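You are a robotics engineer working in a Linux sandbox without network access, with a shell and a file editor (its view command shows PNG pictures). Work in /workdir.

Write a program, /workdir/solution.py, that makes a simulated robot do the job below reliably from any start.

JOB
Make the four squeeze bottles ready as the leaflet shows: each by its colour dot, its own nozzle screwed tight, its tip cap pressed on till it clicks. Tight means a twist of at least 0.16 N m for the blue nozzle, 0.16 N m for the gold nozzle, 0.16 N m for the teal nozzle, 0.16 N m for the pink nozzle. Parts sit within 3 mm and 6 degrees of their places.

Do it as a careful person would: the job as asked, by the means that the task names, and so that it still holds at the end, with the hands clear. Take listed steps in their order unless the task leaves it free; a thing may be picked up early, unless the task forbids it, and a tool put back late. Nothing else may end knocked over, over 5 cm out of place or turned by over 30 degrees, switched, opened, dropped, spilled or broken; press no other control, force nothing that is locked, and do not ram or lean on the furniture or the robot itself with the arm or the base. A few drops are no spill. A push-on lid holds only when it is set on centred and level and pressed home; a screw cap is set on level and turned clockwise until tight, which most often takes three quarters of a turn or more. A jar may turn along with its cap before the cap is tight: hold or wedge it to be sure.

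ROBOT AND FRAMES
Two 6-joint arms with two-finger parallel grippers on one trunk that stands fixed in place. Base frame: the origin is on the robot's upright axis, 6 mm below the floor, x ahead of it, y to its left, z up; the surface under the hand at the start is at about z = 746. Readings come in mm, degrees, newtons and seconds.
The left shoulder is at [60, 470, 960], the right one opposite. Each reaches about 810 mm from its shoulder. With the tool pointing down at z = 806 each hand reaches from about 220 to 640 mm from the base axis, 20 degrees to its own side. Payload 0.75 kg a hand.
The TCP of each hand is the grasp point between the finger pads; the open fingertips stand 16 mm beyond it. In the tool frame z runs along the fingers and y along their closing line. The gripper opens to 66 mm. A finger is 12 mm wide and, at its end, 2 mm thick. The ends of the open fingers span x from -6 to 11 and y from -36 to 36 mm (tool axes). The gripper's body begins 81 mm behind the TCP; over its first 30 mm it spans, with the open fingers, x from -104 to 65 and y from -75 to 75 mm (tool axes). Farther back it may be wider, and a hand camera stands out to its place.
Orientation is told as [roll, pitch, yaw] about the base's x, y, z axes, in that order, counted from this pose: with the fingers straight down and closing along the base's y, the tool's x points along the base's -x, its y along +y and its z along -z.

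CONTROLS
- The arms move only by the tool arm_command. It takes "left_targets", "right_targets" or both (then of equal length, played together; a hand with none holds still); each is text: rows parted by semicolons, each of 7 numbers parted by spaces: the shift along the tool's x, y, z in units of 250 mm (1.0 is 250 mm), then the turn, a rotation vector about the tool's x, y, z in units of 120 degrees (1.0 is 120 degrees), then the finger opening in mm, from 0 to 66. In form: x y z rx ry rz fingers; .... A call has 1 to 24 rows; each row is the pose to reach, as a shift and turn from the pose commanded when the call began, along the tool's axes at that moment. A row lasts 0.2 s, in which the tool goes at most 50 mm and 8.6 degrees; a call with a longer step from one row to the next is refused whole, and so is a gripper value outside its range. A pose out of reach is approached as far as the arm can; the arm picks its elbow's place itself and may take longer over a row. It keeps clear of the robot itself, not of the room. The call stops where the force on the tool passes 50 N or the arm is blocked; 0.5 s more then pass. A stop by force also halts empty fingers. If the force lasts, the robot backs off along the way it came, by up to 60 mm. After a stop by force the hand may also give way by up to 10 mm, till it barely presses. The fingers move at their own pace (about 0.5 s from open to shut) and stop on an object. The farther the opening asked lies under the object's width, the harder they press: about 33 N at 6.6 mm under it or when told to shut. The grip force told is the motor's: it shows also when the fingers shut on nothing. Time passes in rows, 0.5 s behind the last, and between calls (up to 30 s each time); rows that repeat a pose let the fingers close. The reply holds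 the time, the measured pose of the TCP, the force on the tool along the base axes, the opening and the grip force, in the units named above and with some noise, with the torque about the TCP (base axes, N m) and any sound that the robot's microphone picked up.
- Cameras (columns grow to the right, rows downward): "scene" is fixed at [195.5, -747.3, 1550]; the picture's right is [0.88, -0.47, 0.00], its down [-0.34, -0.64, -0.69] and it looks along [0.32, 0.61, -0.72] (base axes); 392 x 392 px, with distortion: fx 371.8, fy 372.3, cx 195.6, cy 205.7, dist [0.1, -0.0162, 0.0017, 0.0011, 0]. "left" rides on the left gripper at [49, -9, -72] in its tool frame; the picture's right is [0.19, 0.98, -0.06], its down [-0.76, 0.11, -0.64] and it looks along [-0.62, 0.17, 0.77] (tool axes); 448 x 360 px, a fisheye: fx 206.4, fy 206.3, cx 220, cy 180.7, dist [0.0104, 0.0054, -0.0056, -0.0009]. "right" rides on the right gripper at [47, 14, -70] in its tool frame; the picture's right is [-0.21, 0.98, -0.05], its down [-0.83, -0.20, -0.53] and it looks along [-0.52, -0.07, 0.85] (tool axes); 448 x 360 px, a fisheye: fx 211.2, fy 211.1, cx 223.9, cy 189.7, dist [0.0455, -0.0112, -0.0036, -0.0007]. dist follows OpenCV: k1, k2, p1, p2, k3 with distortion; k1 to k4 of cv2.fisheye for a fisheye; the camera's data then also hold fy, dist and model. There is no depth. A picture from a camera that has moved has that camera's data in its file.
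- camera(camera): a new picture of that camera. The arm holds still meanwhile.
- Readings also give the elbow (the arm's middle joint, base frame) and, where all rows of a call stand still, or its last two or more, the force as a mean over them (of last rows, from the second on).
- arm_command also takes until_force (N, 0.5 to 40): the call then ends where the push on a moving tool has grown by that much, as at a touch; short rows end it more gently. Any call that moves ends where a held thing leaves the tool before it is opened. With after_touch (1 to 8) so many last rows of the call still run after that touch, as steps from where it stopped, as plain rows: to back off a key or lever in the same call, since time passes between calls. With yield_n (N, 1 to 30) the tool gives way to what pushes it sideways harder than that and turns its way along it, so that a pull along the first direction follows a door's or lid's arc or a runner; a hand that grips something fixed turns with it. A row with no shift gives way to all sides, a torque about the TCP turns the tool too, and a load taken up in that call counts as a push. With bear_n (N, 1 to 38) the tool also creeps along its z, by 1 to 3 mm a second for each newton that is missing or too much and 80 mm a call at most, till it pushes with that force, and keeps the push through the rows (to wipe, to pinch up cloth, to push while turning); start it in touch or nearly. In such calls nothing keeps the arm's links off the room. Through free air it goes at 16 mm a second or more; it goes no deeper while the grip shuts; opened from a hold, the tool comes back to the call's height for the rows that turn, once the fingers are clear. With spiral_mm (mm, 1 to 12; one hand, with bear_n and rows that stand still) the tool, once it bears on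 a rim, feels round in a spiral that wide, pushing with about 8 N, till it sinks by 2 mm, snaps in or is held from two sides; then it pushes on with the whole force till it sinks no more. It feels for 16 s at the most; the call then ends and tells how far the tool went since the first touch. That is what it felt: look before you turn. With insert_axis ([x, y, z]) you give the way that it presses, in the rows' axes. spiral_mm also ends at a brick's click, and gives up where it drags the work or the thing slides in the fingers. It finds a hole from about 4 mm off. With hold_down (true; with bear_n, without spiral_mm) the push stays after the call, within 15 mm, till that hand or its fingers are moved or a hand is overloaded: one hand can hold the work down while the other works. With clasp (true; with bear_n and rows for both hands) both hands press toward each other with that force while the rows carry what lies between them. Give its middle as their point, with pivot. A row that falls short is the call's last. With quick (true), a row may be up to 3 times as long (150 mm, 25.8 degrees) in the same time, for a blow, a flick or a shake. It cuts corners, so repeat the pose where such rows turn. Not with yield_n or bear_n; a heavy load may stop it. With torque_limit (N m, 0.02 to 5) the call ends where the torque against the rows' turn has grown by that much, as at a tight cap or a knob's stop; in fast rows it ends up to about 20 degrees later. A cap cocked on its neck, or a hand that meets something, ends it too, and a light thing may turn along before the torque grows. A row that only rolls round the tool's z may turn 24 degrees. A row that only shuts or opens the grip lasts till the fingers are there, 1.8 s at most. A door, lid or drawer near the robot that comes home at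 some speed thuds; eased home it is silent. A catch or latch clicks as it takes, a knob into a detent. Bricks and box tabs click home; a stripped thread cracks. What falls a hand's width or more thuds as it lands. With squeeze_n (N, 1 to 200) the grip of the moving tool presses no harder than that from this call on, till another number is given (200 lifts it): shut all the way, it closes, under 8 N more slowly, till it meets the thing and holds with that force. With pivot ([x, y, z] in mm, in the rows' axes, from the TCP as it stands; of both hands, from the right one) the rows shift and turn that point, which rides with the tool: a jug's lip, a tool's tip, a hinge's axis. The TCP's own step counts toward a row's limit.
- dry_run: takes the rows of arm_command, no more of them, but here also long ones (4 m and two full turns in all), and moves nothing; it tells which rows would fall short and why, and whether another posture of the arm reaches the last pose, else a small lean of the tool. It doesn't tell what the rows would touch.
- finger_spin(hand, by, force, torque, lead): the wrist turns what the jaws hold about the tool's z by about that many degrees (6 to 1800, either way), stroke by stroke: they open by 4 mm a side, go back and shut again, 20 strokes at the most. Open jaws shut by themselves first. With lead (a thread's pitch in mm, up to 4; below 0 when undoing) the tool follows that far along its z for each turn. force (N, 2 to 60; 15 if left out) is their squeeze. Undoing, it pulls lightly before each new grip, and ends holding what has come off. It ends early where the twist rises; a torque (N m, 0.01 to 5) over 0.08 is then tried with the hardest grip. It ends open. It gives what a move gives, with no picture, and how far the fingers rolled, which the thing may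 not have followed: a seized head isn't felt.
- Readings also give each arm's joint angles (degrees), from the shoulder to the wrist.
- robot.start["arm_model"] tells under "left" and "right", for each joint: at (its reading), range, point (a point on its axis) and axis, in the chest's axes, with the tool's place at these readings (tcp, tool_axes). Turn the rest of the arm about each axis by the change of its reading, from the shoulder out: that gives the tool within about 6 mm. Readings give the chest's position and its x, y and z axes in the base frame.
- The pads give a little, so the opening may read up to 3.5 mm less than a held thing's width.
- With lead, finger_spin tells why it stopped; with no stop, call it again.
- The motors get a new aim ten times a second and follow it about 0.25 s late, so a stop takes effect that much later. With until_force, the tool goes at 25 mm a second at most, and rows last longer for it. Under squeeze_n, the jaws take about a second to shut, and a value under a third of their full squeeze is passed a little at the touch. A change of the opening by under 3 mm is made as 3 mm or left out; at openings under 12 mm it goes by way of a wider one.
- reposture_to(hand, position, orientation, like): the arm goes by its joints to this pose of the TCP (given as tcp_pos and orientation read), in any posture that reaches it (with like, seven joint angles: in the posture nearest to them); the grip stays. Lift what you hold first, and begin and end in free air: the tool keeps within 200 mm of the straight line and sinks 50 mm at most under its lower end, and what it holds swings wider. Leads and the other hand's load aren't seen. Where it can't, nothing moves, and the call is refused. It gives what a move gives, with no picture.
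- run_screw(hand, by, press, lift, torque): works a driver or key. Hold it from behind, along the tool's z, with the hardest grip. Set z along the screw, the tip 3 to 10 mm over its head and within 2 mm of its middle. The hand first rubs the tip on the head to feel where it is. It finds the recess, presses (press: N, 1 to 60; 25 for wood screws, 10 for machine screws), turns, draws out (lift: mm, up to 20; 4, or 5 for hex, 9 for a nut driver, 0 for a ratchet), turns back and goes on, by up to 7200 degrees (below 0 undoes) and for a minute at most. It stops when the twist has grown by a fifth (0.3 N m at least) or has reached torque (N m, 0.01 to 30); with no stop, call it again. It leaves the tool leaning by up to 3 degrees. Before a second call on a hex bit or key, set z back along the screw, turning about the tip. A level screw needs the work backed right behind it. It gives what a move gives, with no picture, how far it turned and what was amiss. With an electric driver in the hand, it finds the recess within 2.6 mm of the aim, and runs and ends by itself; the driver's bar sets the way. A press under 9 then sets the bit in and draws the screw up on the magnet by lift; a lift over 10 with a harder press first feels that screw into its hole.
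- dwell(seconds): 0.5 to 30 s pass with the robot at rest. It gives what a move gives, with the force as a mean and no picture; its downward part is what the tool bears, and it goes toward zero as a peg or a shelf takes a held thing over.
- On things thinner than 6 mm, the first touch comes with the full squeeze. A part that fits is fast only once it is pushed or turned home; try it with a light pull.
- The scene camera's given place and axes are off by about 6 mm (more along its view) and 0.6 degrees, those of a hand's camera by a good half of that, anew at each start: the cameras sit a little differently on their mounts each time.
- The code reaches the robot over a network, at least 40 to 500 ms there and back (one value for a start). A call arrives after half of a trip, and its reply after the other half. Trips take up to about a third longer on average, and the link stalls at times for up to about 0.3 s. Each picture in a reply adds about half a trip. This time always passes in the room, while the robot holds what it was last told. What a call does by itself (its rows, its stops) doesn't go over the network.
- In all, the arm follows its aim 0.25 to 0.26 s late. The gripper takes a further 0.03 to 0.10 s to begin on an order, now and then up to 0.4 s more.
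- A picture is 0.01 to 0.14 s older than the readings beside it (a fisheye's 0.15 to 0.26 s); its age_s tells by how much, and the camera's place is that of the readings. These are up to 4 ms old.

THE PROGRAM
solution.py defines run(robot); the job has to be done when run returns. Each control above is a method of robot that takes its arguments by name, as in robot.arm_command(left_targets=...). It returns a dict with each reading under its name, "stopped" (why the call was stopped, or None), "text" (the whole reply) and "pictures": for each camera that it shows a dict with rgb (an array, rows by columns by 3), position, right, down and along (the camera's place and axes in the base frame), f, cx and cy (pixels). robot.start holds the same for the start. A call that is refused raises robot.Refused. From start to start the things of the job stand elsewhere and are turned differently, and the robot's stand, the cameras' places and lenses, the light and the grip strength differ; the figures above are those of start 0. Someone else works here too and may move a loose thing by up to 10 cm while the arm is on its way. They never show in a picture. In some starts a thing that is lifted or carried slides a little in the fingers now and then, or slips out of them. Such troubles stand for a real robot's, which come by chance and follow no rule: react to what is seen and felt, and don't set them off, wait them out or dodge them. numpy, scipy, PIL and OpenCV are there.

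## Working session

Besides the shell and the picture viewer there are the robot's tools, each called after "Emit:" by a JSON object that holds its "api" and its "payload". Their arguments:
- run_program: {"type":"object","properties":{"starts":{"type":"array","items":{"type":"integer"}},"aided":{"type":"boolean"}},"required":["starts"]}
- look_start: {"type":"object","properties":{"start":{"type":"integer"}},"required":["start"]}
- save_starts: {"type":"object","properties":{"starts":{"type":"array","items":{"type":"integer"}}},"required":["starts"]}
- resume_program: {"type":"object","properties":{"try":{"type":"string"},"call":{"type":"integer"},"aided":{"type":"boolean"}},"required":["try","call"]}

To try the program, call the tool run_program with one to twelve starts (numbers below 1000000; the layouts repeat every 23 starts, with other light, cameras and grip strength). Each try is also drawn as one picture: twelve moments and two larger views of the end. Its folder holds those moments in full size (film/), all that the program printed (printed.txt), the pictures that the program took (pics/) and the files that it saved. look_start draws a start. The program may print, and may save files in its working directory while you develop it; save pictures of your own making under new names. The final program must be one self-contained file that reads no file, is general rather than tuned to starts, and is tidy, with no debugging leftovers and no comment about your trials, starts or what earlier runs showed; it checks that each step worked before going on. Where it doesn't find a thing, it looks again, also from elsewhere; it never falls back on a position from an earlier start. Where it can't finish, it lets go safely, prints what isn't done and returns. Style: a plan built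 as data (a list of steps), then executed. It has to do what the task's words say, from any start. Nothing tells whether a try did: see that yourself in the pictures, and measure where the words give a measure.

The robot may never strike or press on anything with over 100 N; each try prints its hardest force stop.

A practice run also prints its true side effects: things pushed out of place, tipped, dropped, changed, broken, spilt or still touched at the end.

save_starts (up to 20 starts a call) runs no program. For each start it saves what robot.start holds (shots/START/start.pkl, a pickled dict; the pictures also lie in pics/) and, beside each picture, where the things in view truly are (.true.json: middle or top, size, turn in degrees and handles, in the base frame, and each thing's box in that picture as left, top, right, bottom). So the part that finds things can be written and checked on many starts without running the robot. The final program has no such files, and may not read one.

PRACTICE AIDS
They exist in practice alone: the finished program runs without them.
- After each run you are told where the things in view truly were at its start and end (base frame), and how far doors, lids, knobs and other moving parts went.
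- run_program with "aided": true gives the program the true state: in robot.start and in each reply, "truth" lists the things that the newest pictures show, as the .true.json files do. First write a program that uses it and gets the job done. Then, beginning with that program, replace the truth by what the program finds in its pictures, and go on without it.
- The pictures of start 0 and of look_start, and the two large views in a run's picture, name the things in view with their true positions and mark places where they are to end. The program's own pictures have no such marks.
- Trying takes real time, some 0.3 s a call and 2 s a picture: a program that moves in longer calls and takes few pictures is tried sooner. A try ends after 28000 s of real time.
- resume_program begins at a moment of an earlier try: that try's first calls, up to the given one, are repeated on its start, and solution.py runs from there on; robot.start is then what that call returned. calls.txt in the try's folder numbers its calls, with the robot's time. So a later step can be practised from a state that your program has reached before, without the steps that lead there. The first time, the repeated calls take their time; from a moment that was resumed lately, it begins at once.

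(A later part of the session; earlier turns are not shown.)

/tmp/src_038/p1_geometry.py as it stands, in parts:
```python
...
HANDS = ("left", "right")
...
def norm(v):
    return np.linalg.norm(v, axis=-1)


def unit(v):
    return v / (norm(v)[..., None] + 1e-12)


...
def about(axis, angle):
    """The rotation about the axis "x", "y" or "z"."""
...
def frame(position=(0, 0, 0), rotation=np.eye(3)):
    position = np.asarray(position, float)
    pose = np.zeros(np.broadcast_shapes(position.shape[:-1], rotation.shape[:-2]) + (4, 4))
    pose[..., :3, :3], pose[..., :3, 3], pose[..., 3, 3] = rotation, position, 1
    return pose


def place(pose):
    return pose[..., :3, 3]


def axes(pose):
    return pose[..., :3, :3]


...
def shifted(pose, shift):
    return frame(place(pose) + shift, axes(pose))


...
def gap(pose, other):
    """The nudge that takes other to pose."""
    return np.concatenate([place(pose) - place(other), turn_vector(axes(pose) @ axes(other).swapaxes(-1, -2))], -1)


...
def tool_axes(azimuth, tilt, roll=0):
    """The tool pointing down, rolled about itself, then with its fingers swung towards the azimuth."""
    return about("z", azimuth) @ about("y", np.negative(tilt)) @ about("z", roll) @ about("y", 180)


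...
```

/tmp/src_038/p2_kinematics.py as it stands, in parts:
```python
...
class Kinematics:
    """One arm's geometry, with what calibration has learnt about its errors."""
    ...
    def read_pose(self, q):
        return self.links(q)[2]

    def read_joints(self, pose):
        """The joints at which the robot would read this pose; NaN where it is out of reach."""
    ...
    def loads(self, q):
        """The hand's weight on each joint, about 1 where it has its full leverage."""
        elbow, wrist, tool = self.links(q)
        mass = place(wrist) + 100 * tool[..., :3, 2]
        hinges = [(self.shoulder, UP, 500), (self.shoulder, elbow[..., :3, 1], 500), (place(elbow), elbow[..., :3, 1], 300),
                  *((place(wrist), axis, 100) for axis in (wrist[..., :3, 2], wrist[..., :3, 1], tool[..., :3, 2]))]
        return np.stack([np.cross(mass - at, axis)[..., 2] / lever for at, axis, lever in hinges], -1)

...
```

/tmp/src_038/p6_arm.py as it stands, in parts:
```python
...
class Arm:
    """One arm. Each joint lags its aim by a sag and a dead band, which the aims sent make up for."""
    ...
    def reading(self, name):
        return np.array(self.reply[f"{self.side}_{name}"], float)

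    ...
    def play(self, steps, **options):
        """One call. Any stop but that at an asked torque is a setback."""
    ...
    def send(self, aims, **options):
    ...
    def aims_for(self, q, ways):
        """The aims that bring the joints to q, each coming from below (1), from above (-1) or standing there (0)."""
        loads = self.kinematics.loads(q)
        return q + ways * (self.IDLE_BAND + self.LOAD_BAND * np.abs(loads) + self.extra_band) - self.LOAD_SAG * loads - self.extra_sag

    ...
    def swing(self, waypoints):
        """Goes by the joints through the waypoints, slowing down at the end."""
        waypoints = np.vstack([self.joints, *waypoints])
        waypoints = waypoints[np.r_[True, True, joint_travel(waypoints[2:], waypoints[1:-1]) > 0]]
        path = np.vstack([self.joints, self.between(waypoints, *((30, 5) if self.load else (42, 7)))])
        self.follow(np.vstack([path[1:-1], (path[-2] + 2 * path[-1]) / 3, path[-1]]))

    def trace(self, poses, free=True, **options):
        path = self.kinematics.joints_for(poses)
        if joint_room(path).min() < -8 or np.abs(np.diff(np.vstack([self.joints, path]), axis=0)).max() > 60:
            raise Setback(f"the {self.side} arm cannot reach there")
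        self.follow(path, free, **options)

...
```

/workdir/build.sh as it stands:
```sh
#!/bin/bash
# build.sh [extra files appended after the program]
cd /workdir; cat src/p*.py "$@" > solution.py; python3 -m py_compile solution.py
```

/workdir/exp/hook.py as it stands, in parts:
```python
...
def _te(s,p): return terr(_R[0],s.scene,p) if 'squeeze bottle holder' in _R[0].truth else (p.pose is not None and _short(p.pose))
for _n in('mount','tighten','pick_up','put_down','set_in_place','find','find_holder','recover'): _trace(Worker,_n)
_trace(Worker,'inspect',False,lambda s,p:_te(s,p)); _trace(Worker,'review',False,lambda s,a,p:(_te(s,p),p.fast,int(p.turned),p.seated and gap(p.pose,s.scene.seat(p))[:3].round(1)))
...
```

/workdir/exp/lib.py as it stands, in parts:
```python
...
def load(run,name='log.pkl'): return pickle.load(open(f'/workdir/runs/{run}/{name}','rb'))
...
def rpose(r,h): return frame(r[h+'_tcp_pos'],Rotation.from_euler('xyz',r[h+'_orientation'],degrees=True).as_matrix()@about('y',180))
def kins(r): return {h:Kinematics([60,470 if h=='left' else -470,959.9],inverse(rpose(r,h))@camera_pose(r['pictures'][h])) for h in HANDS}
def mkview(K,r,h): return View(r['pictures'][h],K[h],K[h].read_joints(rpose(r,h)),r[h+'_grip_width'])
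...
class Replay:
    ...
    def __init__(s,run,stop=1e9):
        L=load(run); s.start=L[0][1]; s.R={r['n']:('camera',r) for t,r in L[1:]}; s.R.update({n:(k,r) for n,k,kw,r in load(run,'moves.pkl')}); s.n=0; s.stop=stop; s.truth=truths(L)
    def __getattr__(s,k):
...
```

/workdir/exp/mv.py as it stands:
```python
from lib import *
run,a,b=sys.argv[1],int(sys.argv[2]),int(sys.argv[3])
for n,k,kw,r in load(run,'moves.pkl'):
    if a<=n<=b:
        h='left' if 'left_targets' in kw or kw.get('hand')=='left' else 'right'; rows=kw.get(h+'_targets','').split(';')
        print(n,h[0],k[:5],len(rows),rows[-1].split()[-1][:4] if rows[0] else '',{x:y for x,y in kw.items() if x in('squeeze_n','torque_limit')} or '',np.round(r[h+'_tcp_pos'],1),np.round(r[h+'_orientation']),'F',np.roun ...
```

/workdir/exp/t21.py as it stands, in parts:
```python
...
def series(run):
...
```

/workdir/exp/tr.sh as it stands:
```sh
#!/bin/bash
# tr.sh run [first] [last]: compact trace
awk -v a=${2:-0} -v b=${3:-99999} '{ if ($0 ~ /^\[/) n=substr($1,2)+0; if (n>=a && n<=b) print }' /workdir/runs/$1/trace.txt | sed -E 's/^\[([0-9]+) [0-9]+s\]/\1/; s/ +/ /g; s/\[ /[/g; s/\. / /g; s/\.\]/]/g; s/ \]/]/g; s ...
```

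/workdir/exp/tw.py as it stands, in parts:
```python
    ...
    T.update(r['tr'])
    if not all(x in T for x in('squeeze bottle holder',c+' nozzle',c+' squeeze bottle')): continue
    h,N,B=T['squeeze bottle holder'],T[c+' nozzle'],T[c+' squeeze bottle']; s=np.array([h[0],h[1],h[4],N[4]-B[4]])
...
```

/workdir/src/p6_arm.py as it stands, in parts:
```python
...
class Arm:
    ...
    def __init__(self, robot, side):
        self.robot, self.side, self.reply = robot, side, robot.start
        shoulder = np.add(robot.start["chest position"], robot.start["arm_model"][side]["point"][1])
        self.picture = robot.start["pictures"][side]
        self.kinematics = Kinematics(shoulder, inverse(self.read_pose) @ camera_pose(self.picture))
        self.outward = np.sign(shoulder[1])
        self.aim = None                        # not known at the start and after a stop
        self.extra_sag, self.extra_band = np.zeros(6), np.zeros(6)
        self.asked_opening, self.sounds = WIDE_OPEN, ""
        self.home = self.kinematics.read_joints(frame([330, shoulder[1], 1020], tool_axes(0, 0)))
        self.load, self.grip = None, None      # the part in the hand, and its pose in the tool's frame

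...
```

```bash
cd /workdir && cat > exp/pr.py <<'EOF'
from lib import *
import re
# pr.py runs: probes of each set_in_place, with the true offset (along the camera ray, across) at the first stall
for run in sys.argv[1:]:
    M=load(run,'moves.pkl'); T={}; TT={}
    for n,k,kw,r in M: T.update(r['tr']); TT[n]=dict(T)
    L={r['n']:r for t,r in load(run)[1:]}; cur=None; o=[]
    for l in open(f'/workdir/runs/{run}/trace.txt'):
        m=re.match(r'\[(\d+) \d+s\]\s+(\w+)(.*)',l)
        if not m: continue
        n,w,rest=int(m[1]),m[2],m[3]
        if w=='pick_up': name=re.match(r' . (.*) pitch(-?\d+)',rest); cur=None
        if w=='set_in_place' and 'bottle' not in name[1]: cur=0; o.append('| %d %s%s p%s t%s'%(n,name[1][0],name[1].split()[-1][0].upper(),name[2],rest.split('t')[-1].strip()))
        if w in('recover','put_down'): cur=None
        if w=='lower' and cur is not None:
            c=name[1].split()[0]; base=c+(' nozzle' if 'cap' in name[1] else ' squeeze bottle'); d=np.subtract(TT[n][name[1]][:2],TT[n][base][:2])
            p=list(L[max(k for k in L if k<n)]['pictures'].values())[0]; u=unit(np.subtract(TT[n][base][:2],p['position'][:2]))
            o.append('%.0f'%float(rest.split()[1])+('(%.0f,%.0f)'%(d@u,d@[-u[1],u[0]]) if cur==0 else '')); cur+=1
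    print(run[4:],' '.join(o).replace('-0','0'))
EOF
cd exp; python3 pr.py 038_start{2,3,6,9,11,15,16,20,21}
```

```text
start2 | 378 tN p60 t59 3(0,1) | 496 pN p50 t49 1(1,0) | 740 gN p60 t62 2(1,0) | 853 bN p80 t79 3(0,0) | 1028 tC p50 t49 1(-1,-1) | 1099 pC p60 t59 2(0,0) | 1142 gC p60 t59 3(0,0) | 1181 bC p50 t49 1(0,-1)
start3 | 418 pN p-50 t49 10(1,0) 6 4 -2 | 606 tN p50 t50 -1(0,0) | 755 gN p50 t49 0(0,0) | 859 bN p0 t0 7(-2,1) -2 | 955 pC p50 t49 1(0,0) | 997 tC p70 t69 2(0,1) | 1040 gC p50 t49 1(1,0) | 1084 bC p-80 t80 2(-1,0)
start6 | 410 pN p50 t50 5(2,-1) 1 | 608 tN p50 t72 0(0,0) | 785 gN p80 t80 1(0,0) | 926 bN p50 t50 8(-1,1) 0 | 1050 pC p50 t49 1(0,0) | 1149 tC p50 t49 1(0,0) | 1187 gC p50 t50 1(0,0) | 1226 bC p50 t49 2(0,0)
start9 | 328 pN p80 t80 -1(1,-1) | 530 tN p70 t70 10(-1,-1) 0 | 764 gN p50 t43 10(-4,0) 2 | 974 bN p70 t69 0(0,0) | 1132 pC p50 t50 18(5,2) 24 | 1278 pC p50 t48 14(6,1) 20 | 1351 pC p40 t38 12(5,9) 13 11 26
start11 | 627 gN p70 t69 0(-1,0) | 774 tN p50 t49 -1(1,0) | 880 pN p50 t49 1(-1,1)
start15 | 408 bN p70 t70 1(0,0) | 510 gN p70 t70 11(0,2) 3 | 614 tN p70 t71 3(-1,1) | 738 pN p60 t61 6(2,1) 5 1 | 844 bC p70 t69 17(1,-2) 15 12 12 1 | 939 gC p50 t49 5(0,-1) | 980 tC p50 t49 2(0,0) | 1018 pC p50 t49 4(0,0)
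start16 | 313 pN p70 t69 6(2,-1) 6 -1 | 505 tN p50 t51 8(-3,-2) 8 8 8 8 8 11 8 8 11 8 8 0 | 819 gN p70 t70 | 868 gN p70 t70 0(0,0) | 1071 bN p70 t70 | 1124 bN p80 t79 1(0,0) | 1257 pC p-80 t81
start20 | 431 bN p60 t59 5(0,0) 0 | 679 gN p80 t79 3(3,1) 1 | 879 pN p50 t46 9(-4,3) 7 7 13 7 7 6 -1
start21 | 427 bN p70 t69 5(4,0) 7 5 5 0 | 575 gN p-70 t70 1(-1,0) | 710 tN p80 t79 1(0,-1) | 811 pN p80 t79 2(-1,0)
```

```bash
cd /workdir && F='fit release\|turn 0\|fit came'; exp/tr.sh 038_start9 1085 1175 | grep -v "$F" | cut -c1-100 | uniq -w 22; echo ....; exp/tr.sh 038_start20 660 900 | grep -v "$F\|close_on" | cut -c1-100 | uniq -w 22; echo ...;  exp/tr.sh 038_start21 410 440 | grep -v "$F" | cut -c1-100 | uniq -w 22
```

```text
1092 close_on -> w-0.9 [-1 1.6 -1.2 0.2 0.3 0.3]
1099 close_on -> w-1.6 [-0.1 -0.2 0.7 0 0.1 0]
1110 fit track_holder q0.84/49 [-0.5 0.6 0 0 0 -0.3]
1110 fit track_stack q0.59/223 [0.4 0.9 -0.2 -0.1 0 -1.7]
1110 fit review q0.67/141 [-0.2 -0.1 0.2 0 0 -0.1]
1110 review -> 1 ('[0 0 1] l0/0', np.True_, 754, ([0.9, -1 , -6.7]))
1110 mount pink tip cap
1118 inspect -> [1 0 0] l90/90
1118 pick_up R pink tip cap pitch50/w12 [476 -291 768] t39
1122 fit reach_over q0.69/49 [0.1 -0.6 0.1]
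1130 close_on -> w-0.6 [3.1 3.2 -0.6 0.6 0.3 0.8]
1132 fit check_grip q0.60/28 [0 -0.6 0 -0.2 0 0]
1132 check_grip -> ('[2 -1 0] l90/90', ([5.3, -0.1, 14.9]))
1132 set_in_place R [585 -9 894] t50
1136 fit check_grip q0.59/28 [0 0.1 0 -0.1 0.1 0]
1136 check_grip -> ('[0 -1 0] l1/179', ([5.3, -0.1, 14.9]))
1136 fit track_holder q0.86/37 [0.5 -0.5 -0.3 0 0 0.1]
1136 fit track_stack q0.74/86 [0.1 -0.9 -0.7]
1140 lower -> 18.4 [2.2 4.7 18.4 1.1 0.3 0.9]
1147 fit check_grip q0.62/31 [-0.2 0.1 -2 -0.1 0.1 0]
1147 check_grip -> ('[-1 -1 1] l3/176', ([6.9, 0.1, 16.1]))
1147 fit track_holder q0.83/25 [-0.1 -0.7 -0.3 0 0 -0.2]
1147 fit track_stack q0.72/43 [0 -0.2 -0.1]
1151 lower -> 24.3 [1.6 5.2 24.3 1.4 0.1 0.5]
1158 fit check_grip q0.54/31 [0 0 0 -0.1 0.1 0]
1158 check_grip -> ('[-1 0 1] l2/176', ([6.9, 0.1, 16.1]))
Setback: the pink tip cap does not go in
1158 recover
1160 fit check_grip q0.57/31 [0 0 -0.2]
1160 check_grip -> ('[-1 0 0] l4/174', ([7.1, 0 , 16.3]))
1160 find_holder
1171 fit track_holder q0.82/178 [-0.3 -0.3 0.1]
1171 put_down R [467 -284 778] t51
1175 fit check_grip q0.29/34 [-0.1 -0.1 -1.6]
1175 check_grip -> ('[1 -1 1] l3/176', ([8.4, 0 , 17.2]))
....
666 inspect -> [2 -3 2] l114/114
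666 pick_up R gold nozzle pitch80/w28 [406 -140 771] t35
670 fit reach_over q0.67/106 [-2.3 2.5 -0.1 -0.1 0.1 -0.3]
679 fit check_grip q0.65/69 [1.1 -1.3 0 -0.3 -0.5 0.8]
679 check_grip -> ('[2 -1 1] l114/114', ([0.7, 0.5, 6.6]))
679 set_in_place R [558 51 859] t79
683 fit check_grip q0.61/71 [0.4 0.2 -0.7 0.4 -0.5 0]
683 check_grip -> ('[0 -3 4] l0/4', ([1.2, 0.2, 7.1]))
683 fit track_holder q0.25/3 [-0.2 2.2 0.1 0 0 0.6]
683 fit track_stack q0.35/105 [1.1 -0.7 0.6]
689 lower -> 3.13 [1.2 1.9 3.1 0.2 0.1 0]
696 fit check_grip q0.41/71 [0.3 -0.1 -0.3 -0.1 -0.1 0]
696 check_grip -> ('[5 2 8] l2/2', ([-3.7, -1.3, 12.5]))
700 lower -> 0.807 [0.9 -0.3 0.8 0.3 0.1 -0.2]
701 press -> 1 
710 fit track_holder q0.67/29 [0.4 -2 -0.3 0 0 -0.1]
710 fit track_stack q0.19/309 [-1.5 -1.2 0 -0.1 0 3.4]
710 fit review q0.20/186 [0 0.8 -3.4 0 0 0.3]
710 review -> 0 ('NONE', False, 0, False)
Setback: the gold nozzle has not stayed in its place
710 recover
710 find_holder
722 fit track_holder q0.81/137 [0.3 -1.7 0 0 0 -0.3]
722 mount gold nozzle
727 fit track_holder q0.87/90 [-0.5 1.5 -0.5 0 0 0.4]
727 fit track_stack q0.73/239 [-0.8 0 -0.8 0 0 -0.9]
727 fit review q0.75/133 [0.1 -0.1 -0.9 0 0 0.2]
727 review -> 1 ('[0 0 0] l0/0', False, 0, ([0.1, -0.1, -0.9]))
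727 tighten gold nozzle
731 fit track_stack q0.44/119 [1.2 0.3 1.6]
800 fit track_holder q0.86/70 [0.1 0.3 0.9 0 0 0.1]
800 fit track_stack q0.71/230 [-1.8 -0.7 0.5 0 0 -0.8]
800 fit review q0.76/123 [0.2 -0.4 -0.7 0 0 -0.1]
800 review -> 1 ('[-1 0 3] l0/0', np.True_, 816, ([0.3, -0.5, -7.6]))
800 mount teal nozzle
807 inspect -> [3 -2 2] l16/16
Setback: there is no way to get the teal nozzle to its place
807 recover
807 find_holder
816 fit track_holder q0.81/152 [0.4 -1.9 0.4 0 -0.1 -0.2]
816 mount teal nozzle
824 inspect -> [2 0 2] l16/16
Setback: there is no way to get the teal nozzle to its place
824 recover
824 find_holder
833 fit track_holder q0.82/155 [0 0.1 0.2 0 -0.1 0.2]
833 mount teal nozzle
841 inspect -> [2 -1 2] l16/16
Setback: there is no way to get the teal nozzle to its place
841 recover
841 find_holder
850 fit track_holder q0.85/152 [-0.2 0 0.2 0 0 -0.1]
850 mount pink nozzle
858 find pink tip cap 
866 inspect -> [1 0 -2] l90/90
866 pick_up R pink nozzle pitch50/w28 [517 -249 774] t41
870 fit reach_over q0.77/101 [1.7 1.9 0.8 -0.1 -0.1 0.5]
879 fit check_grip q0.33/70 [-0.8 2.3 0.4 0 0 -0.3]
879 check_grip -> ('[2 2 -4] l86/95', ([-3.2, -2 , 10.4]))
879 set_in_place R [424 76 863] t46
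883 fit check_grip q0.60/71 [0 -0.1 0.1 0 0.2 0]
883 check_grip -> ('[5 1 2] l1/11', ([-3.3, -2 , 10.3]))
883 fit track_holder q0.48/27 [0.3 -1.5 0.2 0 0 -0.6]
883 fit track_stack q0.50/106 [-0.5 1.7 0]
888 lower -> 8.8 [0.4 2.1 8.8 0.8 0.5 0.2]
895 fit check_grip q0.54/70 [-0.1 0.1 -0.4 -0.2 -0.1 0]
895 check_grip -> ('[3 1 3] l3/10', ([-0.8, -1.3, 7.6]))
895 fit track_holder q0.47/26 [1.4 -2.6 0.3 0 0 -0.4]
895 fit track_stack q0.44/105 [0.6 -2 0]
900 lower -> 7.41 [-1 1.2 7.4 0.2 0.4 0.1]
...
412 fit track_holder q0.85/42 [-0.5 0 -0.2 0 0 -0.1]
412 fit track_stack q0.65/197 [-0.5 0.1 -0.5 0 0 -0.4]
412 fit review q0.64/197 [0 0 -0.4 0 0 -0.4]
412 review -> 1 ('[0 0 -1] l0/0', False, 0, ([-0.4, -0.2, -0.1]))
412 mount blue nozzle
419 inspect -> [1 1 2] l114/114
419 pick_up R blue nozzle pitch70/w28 [690 -484 765] t48
422 fit reach_over q0.88/108 [-1.1 -0.3 -0.3 -0.4 0.2 0]
425 close_on -> w-0.8 [1.4 -1.4 0.4 -0.4 -0.2 0]
427 fit check_grip q0.63/75 [-0.1 -0.3 -0.2 -0.5 0.6 -0.6]
427 check_grip -> ('[-1 1 3] l113/114', ([1.7, 0.1, 8.4]))
427 set_in_place R [623 -158 853] t69
431 fit check_grip q0.60/74 [-0.1 0.3 -0.1 1.1 -0.3 0]
431 check_grip -> ('[-2 -1 -1] l1/2', ([1.7, 0.3, 8.6]))
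431 fit track_holder q0.37/8 [2.4 -0.6 0.7 0 -0.1 0.1]
431 fit track_stack q0.50/105 [0.5 0.4 1.5]
437 lower -> 5.31 [1.7 0.3 5.3 0.3 -0.2 -0.2]
440 fit check_grip q0.59/74 [-0.1 0.1 0 0.5 0 0]
440 check_grip -> ('[-3 -1 -3] l1/1', ([1.6, 0.4, 8.7]))
440 fit track_holder q0.19/8 [2.4 -1.2 0.8 0 -0.1 -0.1]
440 fit track_stack q0.53/104 [-1 -0.2 -1.5]
```

```bash
cd /workdir && cat > exp/co.py <<'EOF'
import re,sys,glob,numpy as np
for run in sorted(glob.glob('/workdir/runs/'+sys.argv[1]+'*')):
    E=[];N=[];last=0
    for l in open(run+'/trace.txt'):
        m=re.match(r'\[(\d+) \d+s\]\s+(\w+)(.*)',l)
        if not m: continue
        if m[2]=='close_on': E.append(np.linalg.norm(np.array(m[3].split('[')[1].strip(' ]').split(),float)[:3])); N.append(int(m[1])-last)
        last=int(m[1])
    if E: print(run.split('/')[-1],len(E),'err med %.1f p90 %.1f max %.1f'%(np.median(E),np.percentile(E,90),max(E)),'calls %.1f'%np.mean(N))
EOF
python3 exp/co.py 033; python3 exp/co.py 038; cd exp; python3 mv.py 038_start10 560 568;  python3 mv.py 038_start9 1121 1130; python3 mv.py 038_start10 452 461
```

```text
033_start0 21 err med 1.0 p90 1.9 max 2.8 calls 5.3
033_start1 18 err med 1.0 p90 1.4 max 3.7 calls 4.6
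033_start2 21 err med 0.9 p90 1.7 max 2.2 calls 5.3
033_start3 7 err med 0.9 p90 1.1 max 1.2 calls 5.1
033_start4 31 err med 0.9 p90 2.1 max 4.5 calls 4.8
033_start6 27 err med 1.1 p90 2.1 max 2.7 calls 4.0
038_start10 29 err med 1.3 p90 4.3 max 6.4 calls 5.3
038_start11 34 err med 1.2 p90 2.3 max 4.6 calls 4.8
038_start15 46 err med 1.3 p90 2.3 max 3.5 calls 4.4
038_start16 81 err med 1.2 p90 3.8 max 6.3 calls 5.0
038_start19 3 err med 1.3 p90 1.9 max 2.0 calls 3.3
038_start2 64 err med 1.4 p90 2.7 max 8.7 calls 5.0
038_start20 51 err med 1.4 p90 3.2 max 8.1 calls 5.2
038_start21 58 err med 1.0 p90 2.0 max 3.0 calls 4.7
038_start3 54 err med 1.4 p90 2.6 max 6.1 calls 4.8
038_start6 75 err med 1.2 p90 4.4 max 16.9 calls 4.5
038_start9 74 err med 1.5 p90 4.1 max 6.6 calls 6.0
561 l arm_c 6 42.1  [533.6 152.2 851.6] [  1. -10.  38.] F [ 4. -4.  4.] w 42.4 0.0  
562 l arm_c 2 42.1  [533.5 152.6 844.5] [  1. -10.  38.] F [-3.  2.  2.] w 42.4 0.1  
563 l arm_c 2 42.1  [535.4 152.3 849.1] [  1. -10.  38.] F [ 2. -2. -5.] w 42.4 0.0  
564 l arm_c 2 42.1  [535.5 152.1 849.6] [  1. -10.  38.] F [ 16. -13.  -2.] w 42.4 0.0  
565 l arm_c 2 42.1  [534.  152.4 845.1] [  1. -10.  38.] F [ 3. -2.  4.] w 42.4 0.0  
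566 l arm_c 2 42.1  [533.4 152.1 844.3] [  1. -10.  38.] F [-14.   9.   0.] w 42.4 0.1  
567 l arm_c 2 42.1  [535.7 151.6 851.7] [  0. -10.  38.] F [ 13. -12.  -1.] w 42.4 0.2  
568 l arm_c 2 0.00 {'squeeze_n': 17} [535.7 152.9 851.8] [  0. -11.  38.] F [ 16. -13.   1.] w 27.3 16.3  
1121 r arm_c 7 26.8  [ 477.2 -285.9  799.5] [ 3. 41. 90.] F [10.  8. -4.] w 26.7 0.0  
1123 r arm_c 5 26.8  [ 480.  -287.8  766.5] [ 2. 41. 89.] F [0. 2. 9.] w 26.4 0.0  
1124 r arm_c 2 26.8  [ 482.5 -285.2  766.3] [ 1. 41. 89.] F [10.  8.  4.] w 26.7 0.1  
1125 r arm_c 2 26.8  [ 483.4 -283.3  766.4] [ 1. 40. 88.] F [12.  9.  3.] w 26.7 0.0  
1126 r arm_c 3 26.8  [ 483.6 -283.1  766.5] [ 1. 40. 88.] F [8. 7. 0.] w 26.7 0.3  
1127 r arm_c 3 26.8  [ 481.3 -286.1  766.4] [ 1. 41. 89.] F [12.  8.  1.] w 26.8 0.4  
1128 r arm_c 2 26.8  [ 481.4 -285.4  766.3] [ 1. 40. 88.] F [12.  8.  0.] w 26.9 0.9  
1129 r arm_c 2 26.8  [ 480.6 -285.9  767.2] [ 1. 40. 89.] F [ 5.  5. -2.] w 26.7 0.0  
1130 r arm_c 2 0.00 {'squeeze_n': 17} [ 479.6 -286.6  767.2] [ 1. 41. 89.] F [ 2.  2. -0.] w 12.2 15.4  
452 r arm_c 1 42.1  [ 668.9 -217.4  798. ] [-10. -26.  36.] F [-16.  -7.   2.] w 41.9 0.2  
454 r arm_c 7 42.1  [ 669.6 -224.2  758.1] [-10. -26.  36.] F [4. 2. 2.] w 41.9 0.0  
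455 r arm_c 2 42.1  [ 670.9 -223.9  757.5] [-10. -27.  36.] F [15.  7. -0.] w 41.6 0.0  
456 r arm_c 2 42.1  [ 670.7 -224.2  757.5] [-10. -27.  36.] F [16.  7. -1.] w 41.6 0.1  
457 r arm_c 2 42.1  [ 670.5 -224.2  757.5] [-10. -27.  36.] F [16.  6. -1.] w 41.6 0.0  
458 r arm_c 2 42.1  [ 670.1 -224.6  757.7] [-10. -27.  36.] F [13.  6. -1.] w 41.6 0.1  
459 r arm_c 2 42.1  [ 670.6 -224.4  757.5] [-10. -27.  36.] F [-1. -1.  2.] w 41.6 0.1  
460 r arm_c 2 42.1  [ 670.3 -224.2  757.6] [-10. -27.  36.] F [-0. -1.  2.] w 41.6 0.1  
461 r arm_c 2 0.00 {'squeeze_n': 17} [ 669.3 -223.7  756.9] [-10. -27.  36.] F [-3. -1.  4.] w 26.5 16.5  
```

```bash
cd /workdir && cat exp/t21.py; cat exp/t23.py | head -30
```

```text
from lib import *
from scipy.optimize import least_squares
def series(run):
    L=load(run); K=kins(L[0][1]); st=dict(L[0][1]); cmd={h:None for h in HANDS}; out={h:[] for h in HANDS}
    for n,k,kw,r in load(run,'moves.pkl'):
        h='left' if 'left_targets' in kw or kw.get('hand')=='left' else 'right'; q0=K[h].read_joints(rpose(st,h)); st.update(r); q1=K[h].read_joints(rpose(st,h))
        if k=='reposture_to': cmd[h]=frame(kw['position'],Rotation.from_euler('xyz',kw['orientation'],degrees=True).as_matrix()@about('y',180)); continue
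        x=np.array([x.split() for x in kw[h+'_targets'].split(';')],float)
        if cmd[h] is not None:
            T=cmd[h]@frame(250*x[:,:3],turn(120*x[:,3:6])); A=K[h].read_joints(np.concatenate([[cmd[h]],T])); cmd[h]=T[-1]
            if not r['stopped'] and 'squeeze_n' not in kw and 'torque_limit' not in kw: out[h].append((n,q0,q1,A,x[-1,6]))
        if r['stopped']: cmd[h]=None
    return K,out
if __name__=='__main__':
  for run in sys.argv[1:]:
    K,out=series(run)
    for h in HANDS:
        D=[d for d in out[h] if d[4]>0 and len(d[3])>2]; q0,q1=np.array([d[1] for d in D]),np.array([d[2] for d in D]); A=np.array([d[3][-1] for d in D]); last=np.array([d[3][-1]-d[3][-2] for d in D]); nrow=np.array([len(d[3]) for d in D])
        el,wr,tl=K[h].links(q1); lev=norm((place(wr)+60*tl[:,:3,2]-K[h].shoulder)[:,:2])/500; s=run[-2:]+h[0]
        for j in (0,1,2):
            w=np.sign(last[:,j]); ok=(np.abs(last[:,j])>.06)&(np.abs(q1-q0)[:,j]>.1); y=(q1-A)[ok,j]; l=lev[ok]-.8; X=np.c_[np.ones(ok.sum()),l,-w[ok],-w[ok]*l]
            f=least_squares(lambda p:X@p-y,np.zeros(4),loss='soft_l1',f_scale=.1); s+=' | %s %.2f %.2f'%(f.x.round(2),1.48*np.median(np.abs(f.fun)),np.percentile(np.abs(f.fun),95))
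        print(s,ok.sum())
exec(open('t22.py').read().split('for j in range(6)')[0])
el,wr,tl=Kk.links(q1); lag=q1-A[:,-1]; last=A[:,-1]-A[:,-2]
for d in (20,40,60,100):
    mass=place(wr)+d*tl[:,:3,2]
    H=[(Kk.shoulder,el[:,:3,1],500),(place(el),el[:,:3,1],300),(place(wr),wr[:,:3,2],d),(place(wr),wr[:,:3,1],d)]
    load=np.stack([0*q1[:,0]]+[np.cross(mass-at,ax)[:,2]/l for at,ax,l in H]+[0*q1[:,0]],-1); s=str(d)
    for j in range(6):
        w=np.sign(last[:,j]); ok=(np.abs(last[:,j])>.12)&(np.abs(q1-q0)[:,j]>.1); y=lag[ok,j]; l=load[ok,j]; X=np.c_[l,-w[ok],-w[ok]*abs(l)]
        f=least_squares(lambda p:np.r_[X@p-y,.01*p],np.zeros(3),loss='soft_l1',f_scale=.1); s+=' | %s %.2f'%(f.x.round(2),1.48*np.median(np.abs(f.fun)))
    print(s)
```

```bash
cd /workdir/exp && cat > t27.py <<'EOF'
from t21 import *
def showcalls(run,h,a,b):
    K,out=series(run)
    for n,q0,q1,A,w in out[h]:
        if a<=n<=b:
            ld=K[h].loads(q1); sag=Arm.LOAD_SAG*ld; band=Arm.IDLE_BAND+Arm.LOAD_BAND*abs(ld)
            print(n,len(A)-1,'aim-q0',(A[-1]+sag-q0)[:5],'moved',(q1-q0)[:5],'lag',(A[-1]+sag-q1)[:5])
    print('band',band[:5],'sag',sag[:5])
showcalls('038_start10','left',558,568); showcalls('038_start9','right',1121,1130); showcalls('038_start10','right',452,461)
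EOF
python3 t27.py; python3 t21.py 038_start{2,6,9,10,16,21}
```

```text
559 22 aim-q0 [ 12.77   4.13  -9.12 -27.06   8.22] moved [ 12.62   2.55  -8.69 -27.09   8.  ] lag [ 0.16  1.57 -0.43  0.03  0.22]
561 6 aim-q0 [ 0.23  3.    4.84  0.37 -6.02] moved [ 0.08  1.53  4.78  0.13 -6.  ] lag [ 0.15  1.47  0.07  0.24 -0.02]
562 2 aim-q0 [ 0.23  1.83  0.52  0.32 -0.84] moved [ 0.01  0.51  0.4   0.08 -0.7 ] lag [ 0.22  1.32  0.12  0.24 -0.13]
563 2 aim-q0 [ 0.21 -1.41 -0.89  0.19  0.27] moved [ 0.07  0.11 -1.09  0.04  0.84] lag [ 0.14 -1.52  0.2   0.15 -0.56]
564 2 aim-q0 [-0.02 -1.59  1.17  0.03 -0.97] moved [-0.01 -0.43  0.73  0.02 -0.74] lag [-0.02 -1.16  0.44  0.01 -0.23]
565 2 aim-q0 [-0.    1.61  0.45 -0.06 -0.19] moved [-0.08  0.06  0.77  0.07 -0.61] lag [ 0.08  1.55 -0.32 -0.13  0.42]
566 2 aim-q0 [ 0.25  1.61 -1.21 -0.29  0.8 ] moved [ 0.02  0.25 -0.35 -0.25  0.38] lag [ 0.24  1.36 -0.86 -0.04  0.42]
567 2 aim-q0 [ 0.23 -1.39 -0.9   0.36  0.44] moved [ 0.07 -0.63 -0.21  0.09  0.  ] lag [ 0.17 -0.76 -0.69  0.27  0.43]
band [0.17 1.27 0.42 0.18 0.21] sag [ 0.    1.61  0.36 -0.09  0.  ]
1121 7 aim-q0 [ 3.35 -4.6   7.1  -6.3  -4.4 ] moved [ 3.11 -0.94  4.21 -5.08 -3.59] lag [ 0.23 -3.66  2.88 -1.22 -0.81]
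1123 5 aim-q0 [-0.19  2.99  2.59 -1.34 -4.39] moved [-0.27  3.89 -0.72 -0.41 -3.12] lag [ 0.08 -0.9   3.31 -0.93 -1.27]
1124 2 aim-q0 [ 0.42 -2.74  3.14 -0.94 -1.8 ] moved [ 0.16  0.04 -0.26 -0.24 -0.58] lag [ 0.26 -2.78  3.4  -0.7  -1.22]
1125 2 aim-q0 [-0.1  -2.87  3.4   0.02 -1.23] moved [-0.07 -0.04 -0.29  0.49 -0.22] lag [-0.03 -2.83  3.69 -0.47 -1.01]
1126 3 aim-q0 [ 0.1  -2.93  3.69 -1.17 -0.7 ] moved [-0.   -0.05  0.03  0.02 -0.1 ] lag [ 0.1  -2.88  3.66 -1.19 -0.6 ]
1127 3 aim-q0 [ 0.11 -2.99  3.66 -1.21 -0.21] moved [ 0.07 -0.11  0.72 -0.54  0.22] lag [ 0.03 -2.88  2.94 -0.67 -0.43]
1128 2 aim-q0 [-0.12 -2.91  2.94  0.03 -1.13] moved [-0.12 -0.38  0.42  0.44 -0.71] lag [-0.   -2.53  2.52 -0.41 -0.42]
1129 2 aim-q0 [ 0.24 -2.53  2.52 -1.09  0.49] moved [ 0.01 -0.07  0.06  0.    0.29] lag [ 0.23 -2.45  2.46 -1.1   0.2 ]
band [0.17 1.14 0.4  0.18 0.21] sag [ 0.    1.39  0.25  0.2  -0.06]
452 1 aim-q0 [ 0.19  0.45  2.72 -0.23 -1.47] moved [ 0.05  1.08 -0.03 -0.02  0.09] lag [ 0.14 -0.63  2.75 -0.21 -1.56]
454 7 aim-q0 [-0.78  3.05  4.42 -0.8  -6.59] moved [-0.67  3.56  0.97 -0.12 -4.62] lag [-0.1  -0.52  3.44 -0.68 -1.97]
455 2 aim-q0 [ 0.02 -1.99  3.34 -0.74 -2.54] moved [-0.   -0.02  0.42 -0.28 -1.1 ] lag [ 0.02 -1.97  2.92 -0.46 -1.45]
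456 2 aim-q0 [ 0.03 -2.04  3.02 -0.48 -1.52] moved [-0.02 -0.08  0.16  0.   -0.08] lag [ 0.05 -1.97  2.86 -0.48 -1.44]
457 2 aim-q0 [ 0.13 -2.02  2.95 -0.5  -1.51] moved [-0.01 -0.22  0.54 -0.   -0.62] lag [ 0.14 -1.81  2.41 -0.5  -0.89]
458 2 aim-q0 [ 0.19 -1.83  2.45 -0.52 -0.94] moved [-0.05 -0.09  0.1   0.19  0.09] lag [ 0.24 -1.74  2.35 -0.7  -1.03]
459 2 aim-q0 [ 0.34 -0.94  2.4  -0.74 -1.09] moved [ 0.05 -0.    0.16 -0.34 -0.43] lag [ 0.3  -0.94  2.24 -0.4  -0.66]
460 2 aim-q0 [ 0.21 -0.88  2.28 -0.1  -0.68] moved [ 0.   -0.04  0.03  0.13  0.05] lag [ 0.21 -0.85  2.25 -0.23 -0.72]
band [0.17 1.34 0.43 0.18 0.21] sag [0.   1.73 0.38 0.03 0.06]
t2l | [ 0.04 -0.01  0.18  0.05] 0.13 0.26 | [1.18 1.91 1.1  0.79] 0.28 1.57 | [ 0.28 -0.62  0.51  0.07] 0.39 1.03 74
t2r | [ 0.01  0.01  0.17 -0.09] 0.14 0.31 | [1.09 1.51 0.96 0.82] 0.24 0.71 | [ 0.31  0.65  0.46 -0.01] 0.31 0.87 247
t6l | [ 0.01 -0.08  0.17 -0.15] 0.11 0.26 | [1.18 1.89 1.02 0.62] 0.34 1.01 | [ 0.38  0.13  0.43 -0.34] 0.31 0.71 129
t6r | [-0.02  0.02  0.2  -0.15] 0.05 0.14 | [1.14 1.47 1.09 0.97] 0.17 0.41 | [0.35 0.46 0.37 0.2 ] 0.29 0.72 241
t9l | [-0.02  0.05  0.16 -0.04] 0.08 0.25 | [1.13 1.44 0.96 0.99] 0.24 0.63 | [0.32 0.39 0.52 0.34] 0.46 1.01 355
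t9r | [-0.21  0.59  0.21 -0.2 ] 0.21 0.98 | [2.3  0.35 0.6  1.89] 1.41 2.78 | [-0.88 -0.02  0.38  0.94] 1.61 2.26 126
10l | [-0.03  0.02  0.15  0.05] 0.11 0.30 | [1.29 1.07 0.98 0.82] 0.24 0.99 | [0.17 0.49 0.43 0.18] 0.33 0.91 170
10r | [-0.04 -0.04  0.21 -0.1 ] 0.13 0.32 | [1.34 2.86 1.11 0.59] 0.78 1.88 | [-0.15 -2.08  0.74  1.12] 0.65 2.11 101
16l | [ 0.02 -0.07  0.22 -0.14] 0.10 0.25 | [1.21 1.5  1.03 1.21] 0.28 1.06 | [0.32 0.1  0.44 0.33] 0.37 0.82 224
16r | [-0.08  0.17  0.21 -0.08] 0.10 0.33 | [1.17 1.52 1.02 0.93] 0.23 1.17 | [0.24 0.36 0.4  0.24] 0.47 1.10 221
21l | [-0.03  0.02  0.23 -0.23] 0.06 0.31 | [1.15 1.72 1.06 0.97] 0.14 0.66 | [ 0.32  0.09  0.52 -0.29] 0.20 0.71 65
21r | [-0.06  0.2   0.14 -0.14] 0.10 0.21 | [1.19 1.52 1.08 0.65] 0.19 0.52 | [ 0.27  0.21  0.42 -0.13] 0.28 0.71 234
```

```bash
cd /workdir/exp && sed -i "s/if r\['stopped'\]: cmd\[h\]=None/if r['stopped']: cmd={x:None for x in HANDS}/" t21.py && cat > t28.py <<'EOF'
from t21 import *
D=[]
for run in sorted(glob.glob('/workdir/runs/03[38]_*')):
    K,out=series(run.split('/')[-1])
    for h in HANDS:
        for n,q0,q1,A,w in out[h]:
            if w>0: D.append((q0,q1,A,K[h].loads(q1),K[h]))
small=[d for d in D if len(d[2])==3]
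q0,q1,A,ld=[np.array([d[k] for d in small]) for k in range(4)]; Kk=small[0][4]
sag=Arm.LOAD_SAG*ld; band=Arm.IDLE_BAND+Arm.LOAD_BAND*abs(ld); c=A[:,-1]+sag; pred=np.clip(q0,c-band,c+band); res=q1-pred; jump=A[:,1]-A[:,0]
e=gap(Kk.read_pose(q1),Kk.read_pose(pred)); print(len(small))
for nm,m in (('J2 up',jump[:,1]<-1.2),('none',abs(jump[:,1])<.5),('J2 down',jump[:,1]>1.2)):
    for lo,hi in ((20,55),(55,75),(75,100),(100,170)):
        k=m&(q1[:,2]>lo)&(q1[:,2]<=hi); print(nm,lo,k.sum(),'res',np.median(res[k],0)[[1,2,4]],'sd',res[k].std(0)[[1,2,4]],'dz %.1f sd %.1f'%(np.median(e[k,2]),e[k,2].std()))
pickle.dump(D,open('/tmp/D.pkl','wb')) if 0 else 0
EOF
python3 t28.py
```

```text
1393
J2 up 20 278 res [ 0.07 -0.17  0.12] sd [0.22 0.46 0.29] dz -0.1 sd 2.0
J2 up 55 25 res [0.08 0.01 0.02] sd [0.18 0.26 0.23] dz -1.0 sd 1.6
J2 up 75 33 res [ 0.09 -0.05  0.05] sd [0.14 0.17 0.17] dz -0.8 sd 1.3
J2 up 100 11 res [ 0.16 -0.01  0.05] sd [0.19 0.18 0.15] dz -1.1 sd 0.9
none 20 365 res [0.02 0.   0.01] sd [0.22 0.45 0.28] dz -0.1 sd 1.6
none 55 108 res [-0.03  0.01 -0.01] sd [0.19 0.29 0.24] dz 0.0 sd 1.8
none 75 133 res [-0.01  0.02  0.03] sd [0.16 0.22 0.22] dz -0.2 sd 1.1
none 100 72 res [-0.06  0.03 -0.01] sd [0.16 0.15 0.17] dz 0.0 sd 1.0
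J2 down 20 113 res [-0.01  0.16 -0.03] sd [0.26 0.54 0.33] dz -0.5 sd 2.1
J2 down 55 20 res [-0.01  0.07 -0.11] sd [0.17 0.23 0.21] dz 0.2 sd 1.8
J2 down 75 14 res [ 0.05  0.07 -0.  ] sd [0.17 0.14 0.2 ] dz -0.6 sd 1.2
J2 down 100 7 res [ 0.15 -0.03  0.01] sd [0.13 0.08 0.14] dz -0.9 sd 1.0
```

```bash
cd /workdir/exp && cat > t29.py <<'EOF'
from t21 import *
D=[]
for run in sorted(glob.glob('/workdir/runs/03[38]_*')):
    run=run.split('/')[-1]; K,out=series(run); M={n:r for n,k,kw,r in load(run,'moves.pkl')}; ns=np.array(sorted(M))
    for h in HANDS:
        J=lambda r:np.array(r[h+'_joint angles'])[[0,1,3,4,5,6]]*[-1,1,1,1,1,1]
        for n,q0,q1,A,w in out[h]:
            if w>0: D.append((q0,q1,A,K[h].loads(q1),J(M[ns[ns<n].max()]),J(M[n]),run,h,n))
pickle.dump(D,open('/tmp/D.pkl','wb')); Kk=K[h]
q1,j1=np.array([d[1] for d in D]),np.array([d[5] for d in D]); print(q1[50],j1[50])
for sg in (1,-1):
    print(sg,np.median(np.abs(q1-sg*j1),0))
EOF
python3 t29.py
```

```text
[-25.    51.98  61.33  20.15  29.54 -29.44] [-25.   52.   61.3 -20.   29.5  29.2]
1 [12.4   0.03  0.05  0.13  0.05  0.15]
-1 [  0.06  85.76 127.8    0.49 122.53   2.9 ]
```

```bash
cd /workdir/exp && cat > t30.py <<'EOF'
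from t21 import *
D=pickle.load(open('/tmp/D.pkl','rb')); Kk=Kinematics([60,470,960],np.eye(4))
q0,q1,ld=[np.array([d[k] for d in D]) for k in (0,1,3)]; A=np.array([d[2][-1] for d in D]); last=A-np.array([d[2][-2] for d in D]); rows=np.array([len(d[2])-1 for d in D]); n=np.array([d[8] for d in D])
sag=Arm.LOAD_SAG*ld; band=Arm.IDLE_BAND+Arm.LOAD_BAND*abs(ld); w=np.sign(last); res=q1-(A+sag-w*band); ok=(abs(last)>.1)&(abs(q1-q0)>.5)
mad=lambda x:1.48*np.median(abs(x-np.median(x)))
for lo,hi in ((20,35),(35,45),(45,55),(55,75),(75,100),(100,170)):
    s='%d:'%lo
    for a,b in ((1,3),(4,8),(9,24)):
        k=(q1[:,2]>lo)&(q1[:,2]<=hi)&(rows>=a)&(rows<=b); s+=' | %d '%k.sum()+' '.join('%.2f'%mad(res[k&ok[:,j],j]) if (k&ok[:,j]).sum()>8 else ' -  ' for j in range(6))
    print(s)
# correlation between consecutive calls
for j in (0,1,2,4):
    k=np.flatnonzero(ok[1:,j]&ok[:-1,j]&(np.diff(n)==1)); print(j,len(k),np.corrcoef(np.clip(res[k,j],-1,1),np.clip(res[k+1,j],-1,1))[0,1].round(2))
# calls that command no motion
for run in ('038_start10','038_start21'):
    K=kins(load(run)[0][1]); st=dict(load(run)[0][1]); o=[]
    for m,k,kw,r in load(run,'moves.pkl'):
        h='left' if 'left_targets' in kw else 'right'
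        if 'squeeze_n' in kw and float(kw[h+'_targets'].split()[-1])>0 and st[h+'_finger_force']<2: o.append(gap(rpose(r,h),rpose(st,h)))
        st.update(r)
    print(len(o),np.std(o,0))
EOF
python3 t30.py
```

```text
20: | 0  -    -    -    -    -    -   | 7  -    -    -    -    -    -   | 13  -    -    -    -    -    -  
35: | 494 0.05 0.27 0.51 0.38 0.37 0.43 | 362 0.08 0.29 0.58 0.24 0.40 0.29 | 257 0.08 0.33 0.62 0.16 0.35 0.27
45: | 461  -   0.28 0.42 0.21 0.35 0.35 | 416 0.09 0.28 0.47 0.22 0.34 0.26 | 430 0.08 0.26 0.44 0.20 0.32 0.24
55: | 197  -   0.23 0.35 0.42 0.28 0.36 | 323 0.08 0.21 0.37 0.23 0.27 0.28 | 529 0.07 0.21 0.30 0.19 0.24 0.23
75: | 222  -   0.14 0.26 0.40 0.26 0.34 | 204 0.06 0.14 0.26 0.23 0.20 0.30 | 524 0.10 0.16 0.23 0.24 0.22 0.24
100: | 150 0.11 0.18 0.23 0.16 0.20 0.34 | 306 0.17 0.19 0.21 0.46 0.24 0.55 | 804 0.14 0.20 0.20 0.26 0.19 0.31
0 144 0.32
1 767 0.28
2 560 0.2
4 527 0.08
34 [0.83 0.53 0.98 0.16 0.11 0.16]
48 [0.29 0.28 0.39 0.1  0.1  0.09]
```

```bash
cd /workdir/exp && cat > t31.py <<'EOF'
exec(open('t30.py').read().split('for lo,hi')[0])
c=A+sag; AA=[d[2] for d in D]
pred=q0.copy()
for i,a in enumerate(AA):
    l=Kk.loads(a); s=a+Arm.LOAD_SAG*l; b=Arm.IDLE_BAND+Arm.LOAD_BAND*abs(l)
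    for x,y in zip(s,b): pred[i]=np.clip(pred[i],x-y,x+y)
e=gap(Kk.read_pose(q1),Kk.read_pose(pred)); mv=gap(Kk.read_pose(pred),Kk.read_pose(q0)); u=about('z',q1[:,0]); e[:,:3]=(e[:,None,:3]@u)[:,0]; run=np.array([d[6] for d in D]); d=norm(mv[:,:3])
for lo,hi in ((20,45),(45,55),(55,75),(75,170)):
    s='%d:'%lo
    for a,b in ((0,1.5),(1.5,4),(4,10),(10,50),(50,999)):
        k=(q1[:,2]>lo)&(q1[:,2]<=hi)&(d>a)&(d<=b); s+=' | %d '%k.sum()+' '.join('%.1f'%mad(e[k,j]) for j in range(3))
    print(s)
for r in sorted(set(run)):
    k=(run==r); kk=k&ok[:,2]; print(r[2:].replace('_start',':'),' '.join('%.1f'%mad(e[k&(d>10),j]) for j in range(3)),'J1 %.2f'%mad(res[k&ok[:,0],0]),'rad %.2f'%mad(res[kk,2]*np.radians(300*np.sin(np.radians(q1[kk,2]-11.2)/2))),end=' | ')
EOF
python3 t31.py
```

```text
20: | 113 0.8 0.5 1.3 | 278 0.8 0.5 1.4 | 220 0.8 0.6 1.4 | 154 0.7 0.8 0.9 | 367 1.0 0.8 2.0
45: | 117 0.8 0.4 1.0 | 256 0.9 0.5 1.6 | 187 0.8 0.7 1.2 | 217 0.7 0.7 1.4 | 530 1.0 1.0 2.2
55: | 41 0.4 0.4 0.8 | 72 0.7 0.5 1.5 | 85 0.8 0.7 1.4 | 265 0.7 0.6 1.2 | 584 1.0 0.8 1.7
75: | 55 0.7 0.7 0.6 | 116 0.8 0.5 1.4 | 189 0.7 0.5 0.9 | 487 0.9 0.6 1.0 | 1363 1.0 0.7 1.4
3:0 1.2 0.7 2.3 J1 0.09 rad 0.99 | 3:1 1.1 0.7 2.2 J1 0.05 rad 0.65 | 3:2 1.5 0.9 2.7 J1 0.11 rad 0.65 | 3:3 1.1 1.1 4.5 J1 0.14 rad 0.54 | 3:4 1.0 0.6 2.5 J1 0.06 rad 0.59 | 3:6 1.0 0.7 2.7 J1 0.13 rad 0.66 | 8:10 1.1 0.9 1.2 J1 0.10 rad 1.08 | 8:11 0.9 0.8 1.2 J1 0.10 rad 0.82 | 8:15 1.0 0.8 1.2 J1 0.10 rad 0.74 | 8:16 0.8 0.8 1.1 J1 0.11 rad 0.69 | 8:19 0.7 0.6 0.9 J1 0.07 rad 0.67 | 8:2 1.1 0.9 1.4 J1 0.14 rad 0.94 | 8:20 0.8 0.6 1.1 J1 0.08 rad 0.79 | 8:21 0.8 0.7 1.2 J1 0.10 rad 0.87 | 8:3 0.9 0.7 1.2 J1 0.08 rad 0.82 | 8:6 0.7 0.7 1.1 J1 0.08 rad 0.67 | 8:7 0.8 0.9 1.4 J1 0.18 rad 0.86 | 8:9 1.1 0.8 1.3 J1 0.09 rad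 0.91 | 
```

```bash
cd /workdir && cat > exp/e5.py <<'EOF'
def run(robot):
    np.set_printoptions(precision=2,suppress=True,linewidth=200)
    a=Arm(robot,'right'); K=a.kinematics; P=frame([560,-300,960],tool_axes(15,15)); q=K.read_joints(P); print(q)
    a.swing([q]); qu=K.read_joints(shifted(P,[-12,-8,20])); w=np.sign(q-qu); lo,hi=a.aims_for(q,w),a.aims_for(qu,-w)
    def rep(aim):
        pose=K.read_pose(aim); o=Rotation.from_matrix(axes(pose)@about('y',180)).as_euler('xyz',degrees=True)
        a.reply=robot.reposture_to(hand='right',position=place(pose).tolist(),orientation=o.tolist(),like=a.reading('joint angles').tolist()); a.aim=aim
    def test(name,f,n=14):
        E=[]; t=0
        for i in range(n):
            a.send([hi]); t0=a.reply['t']; f(); t+=a.reply['t']-t0; E.append(gap(a.read_pose,P))
        print(name,np.mean(E,0)[:3],np.std(E,0),'%.1fs'%(t/n))
    test('1row',lambda:a.send([lo])); test('6rows',lambda:a.send(np.linspace(hi,lo,7)[1:])); test('2+6still',lambda:a.send([(hi+lo)/2]+[lo]*7)); test('repos',lambda:rep(lo))
    E=[]
    for i in range(6): a.reply=robot.dwell(seconds=1); E.append(gap(a.read_pose,P))
    print('dwell',np.std(E,0)); E=[]
    for i in range(8): a.play(frame(np.zeros((2,3)))); E.append(gap(a.read_pose,P))
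    print('zero rows',np.array(E)[:,:3].T)
    test('until',lambda:a.send(np.linspace(hi,lo,3)[1:],until_force=40),10)
EOF
./build.sh exp/e5.py
```

```text
(no output)
```

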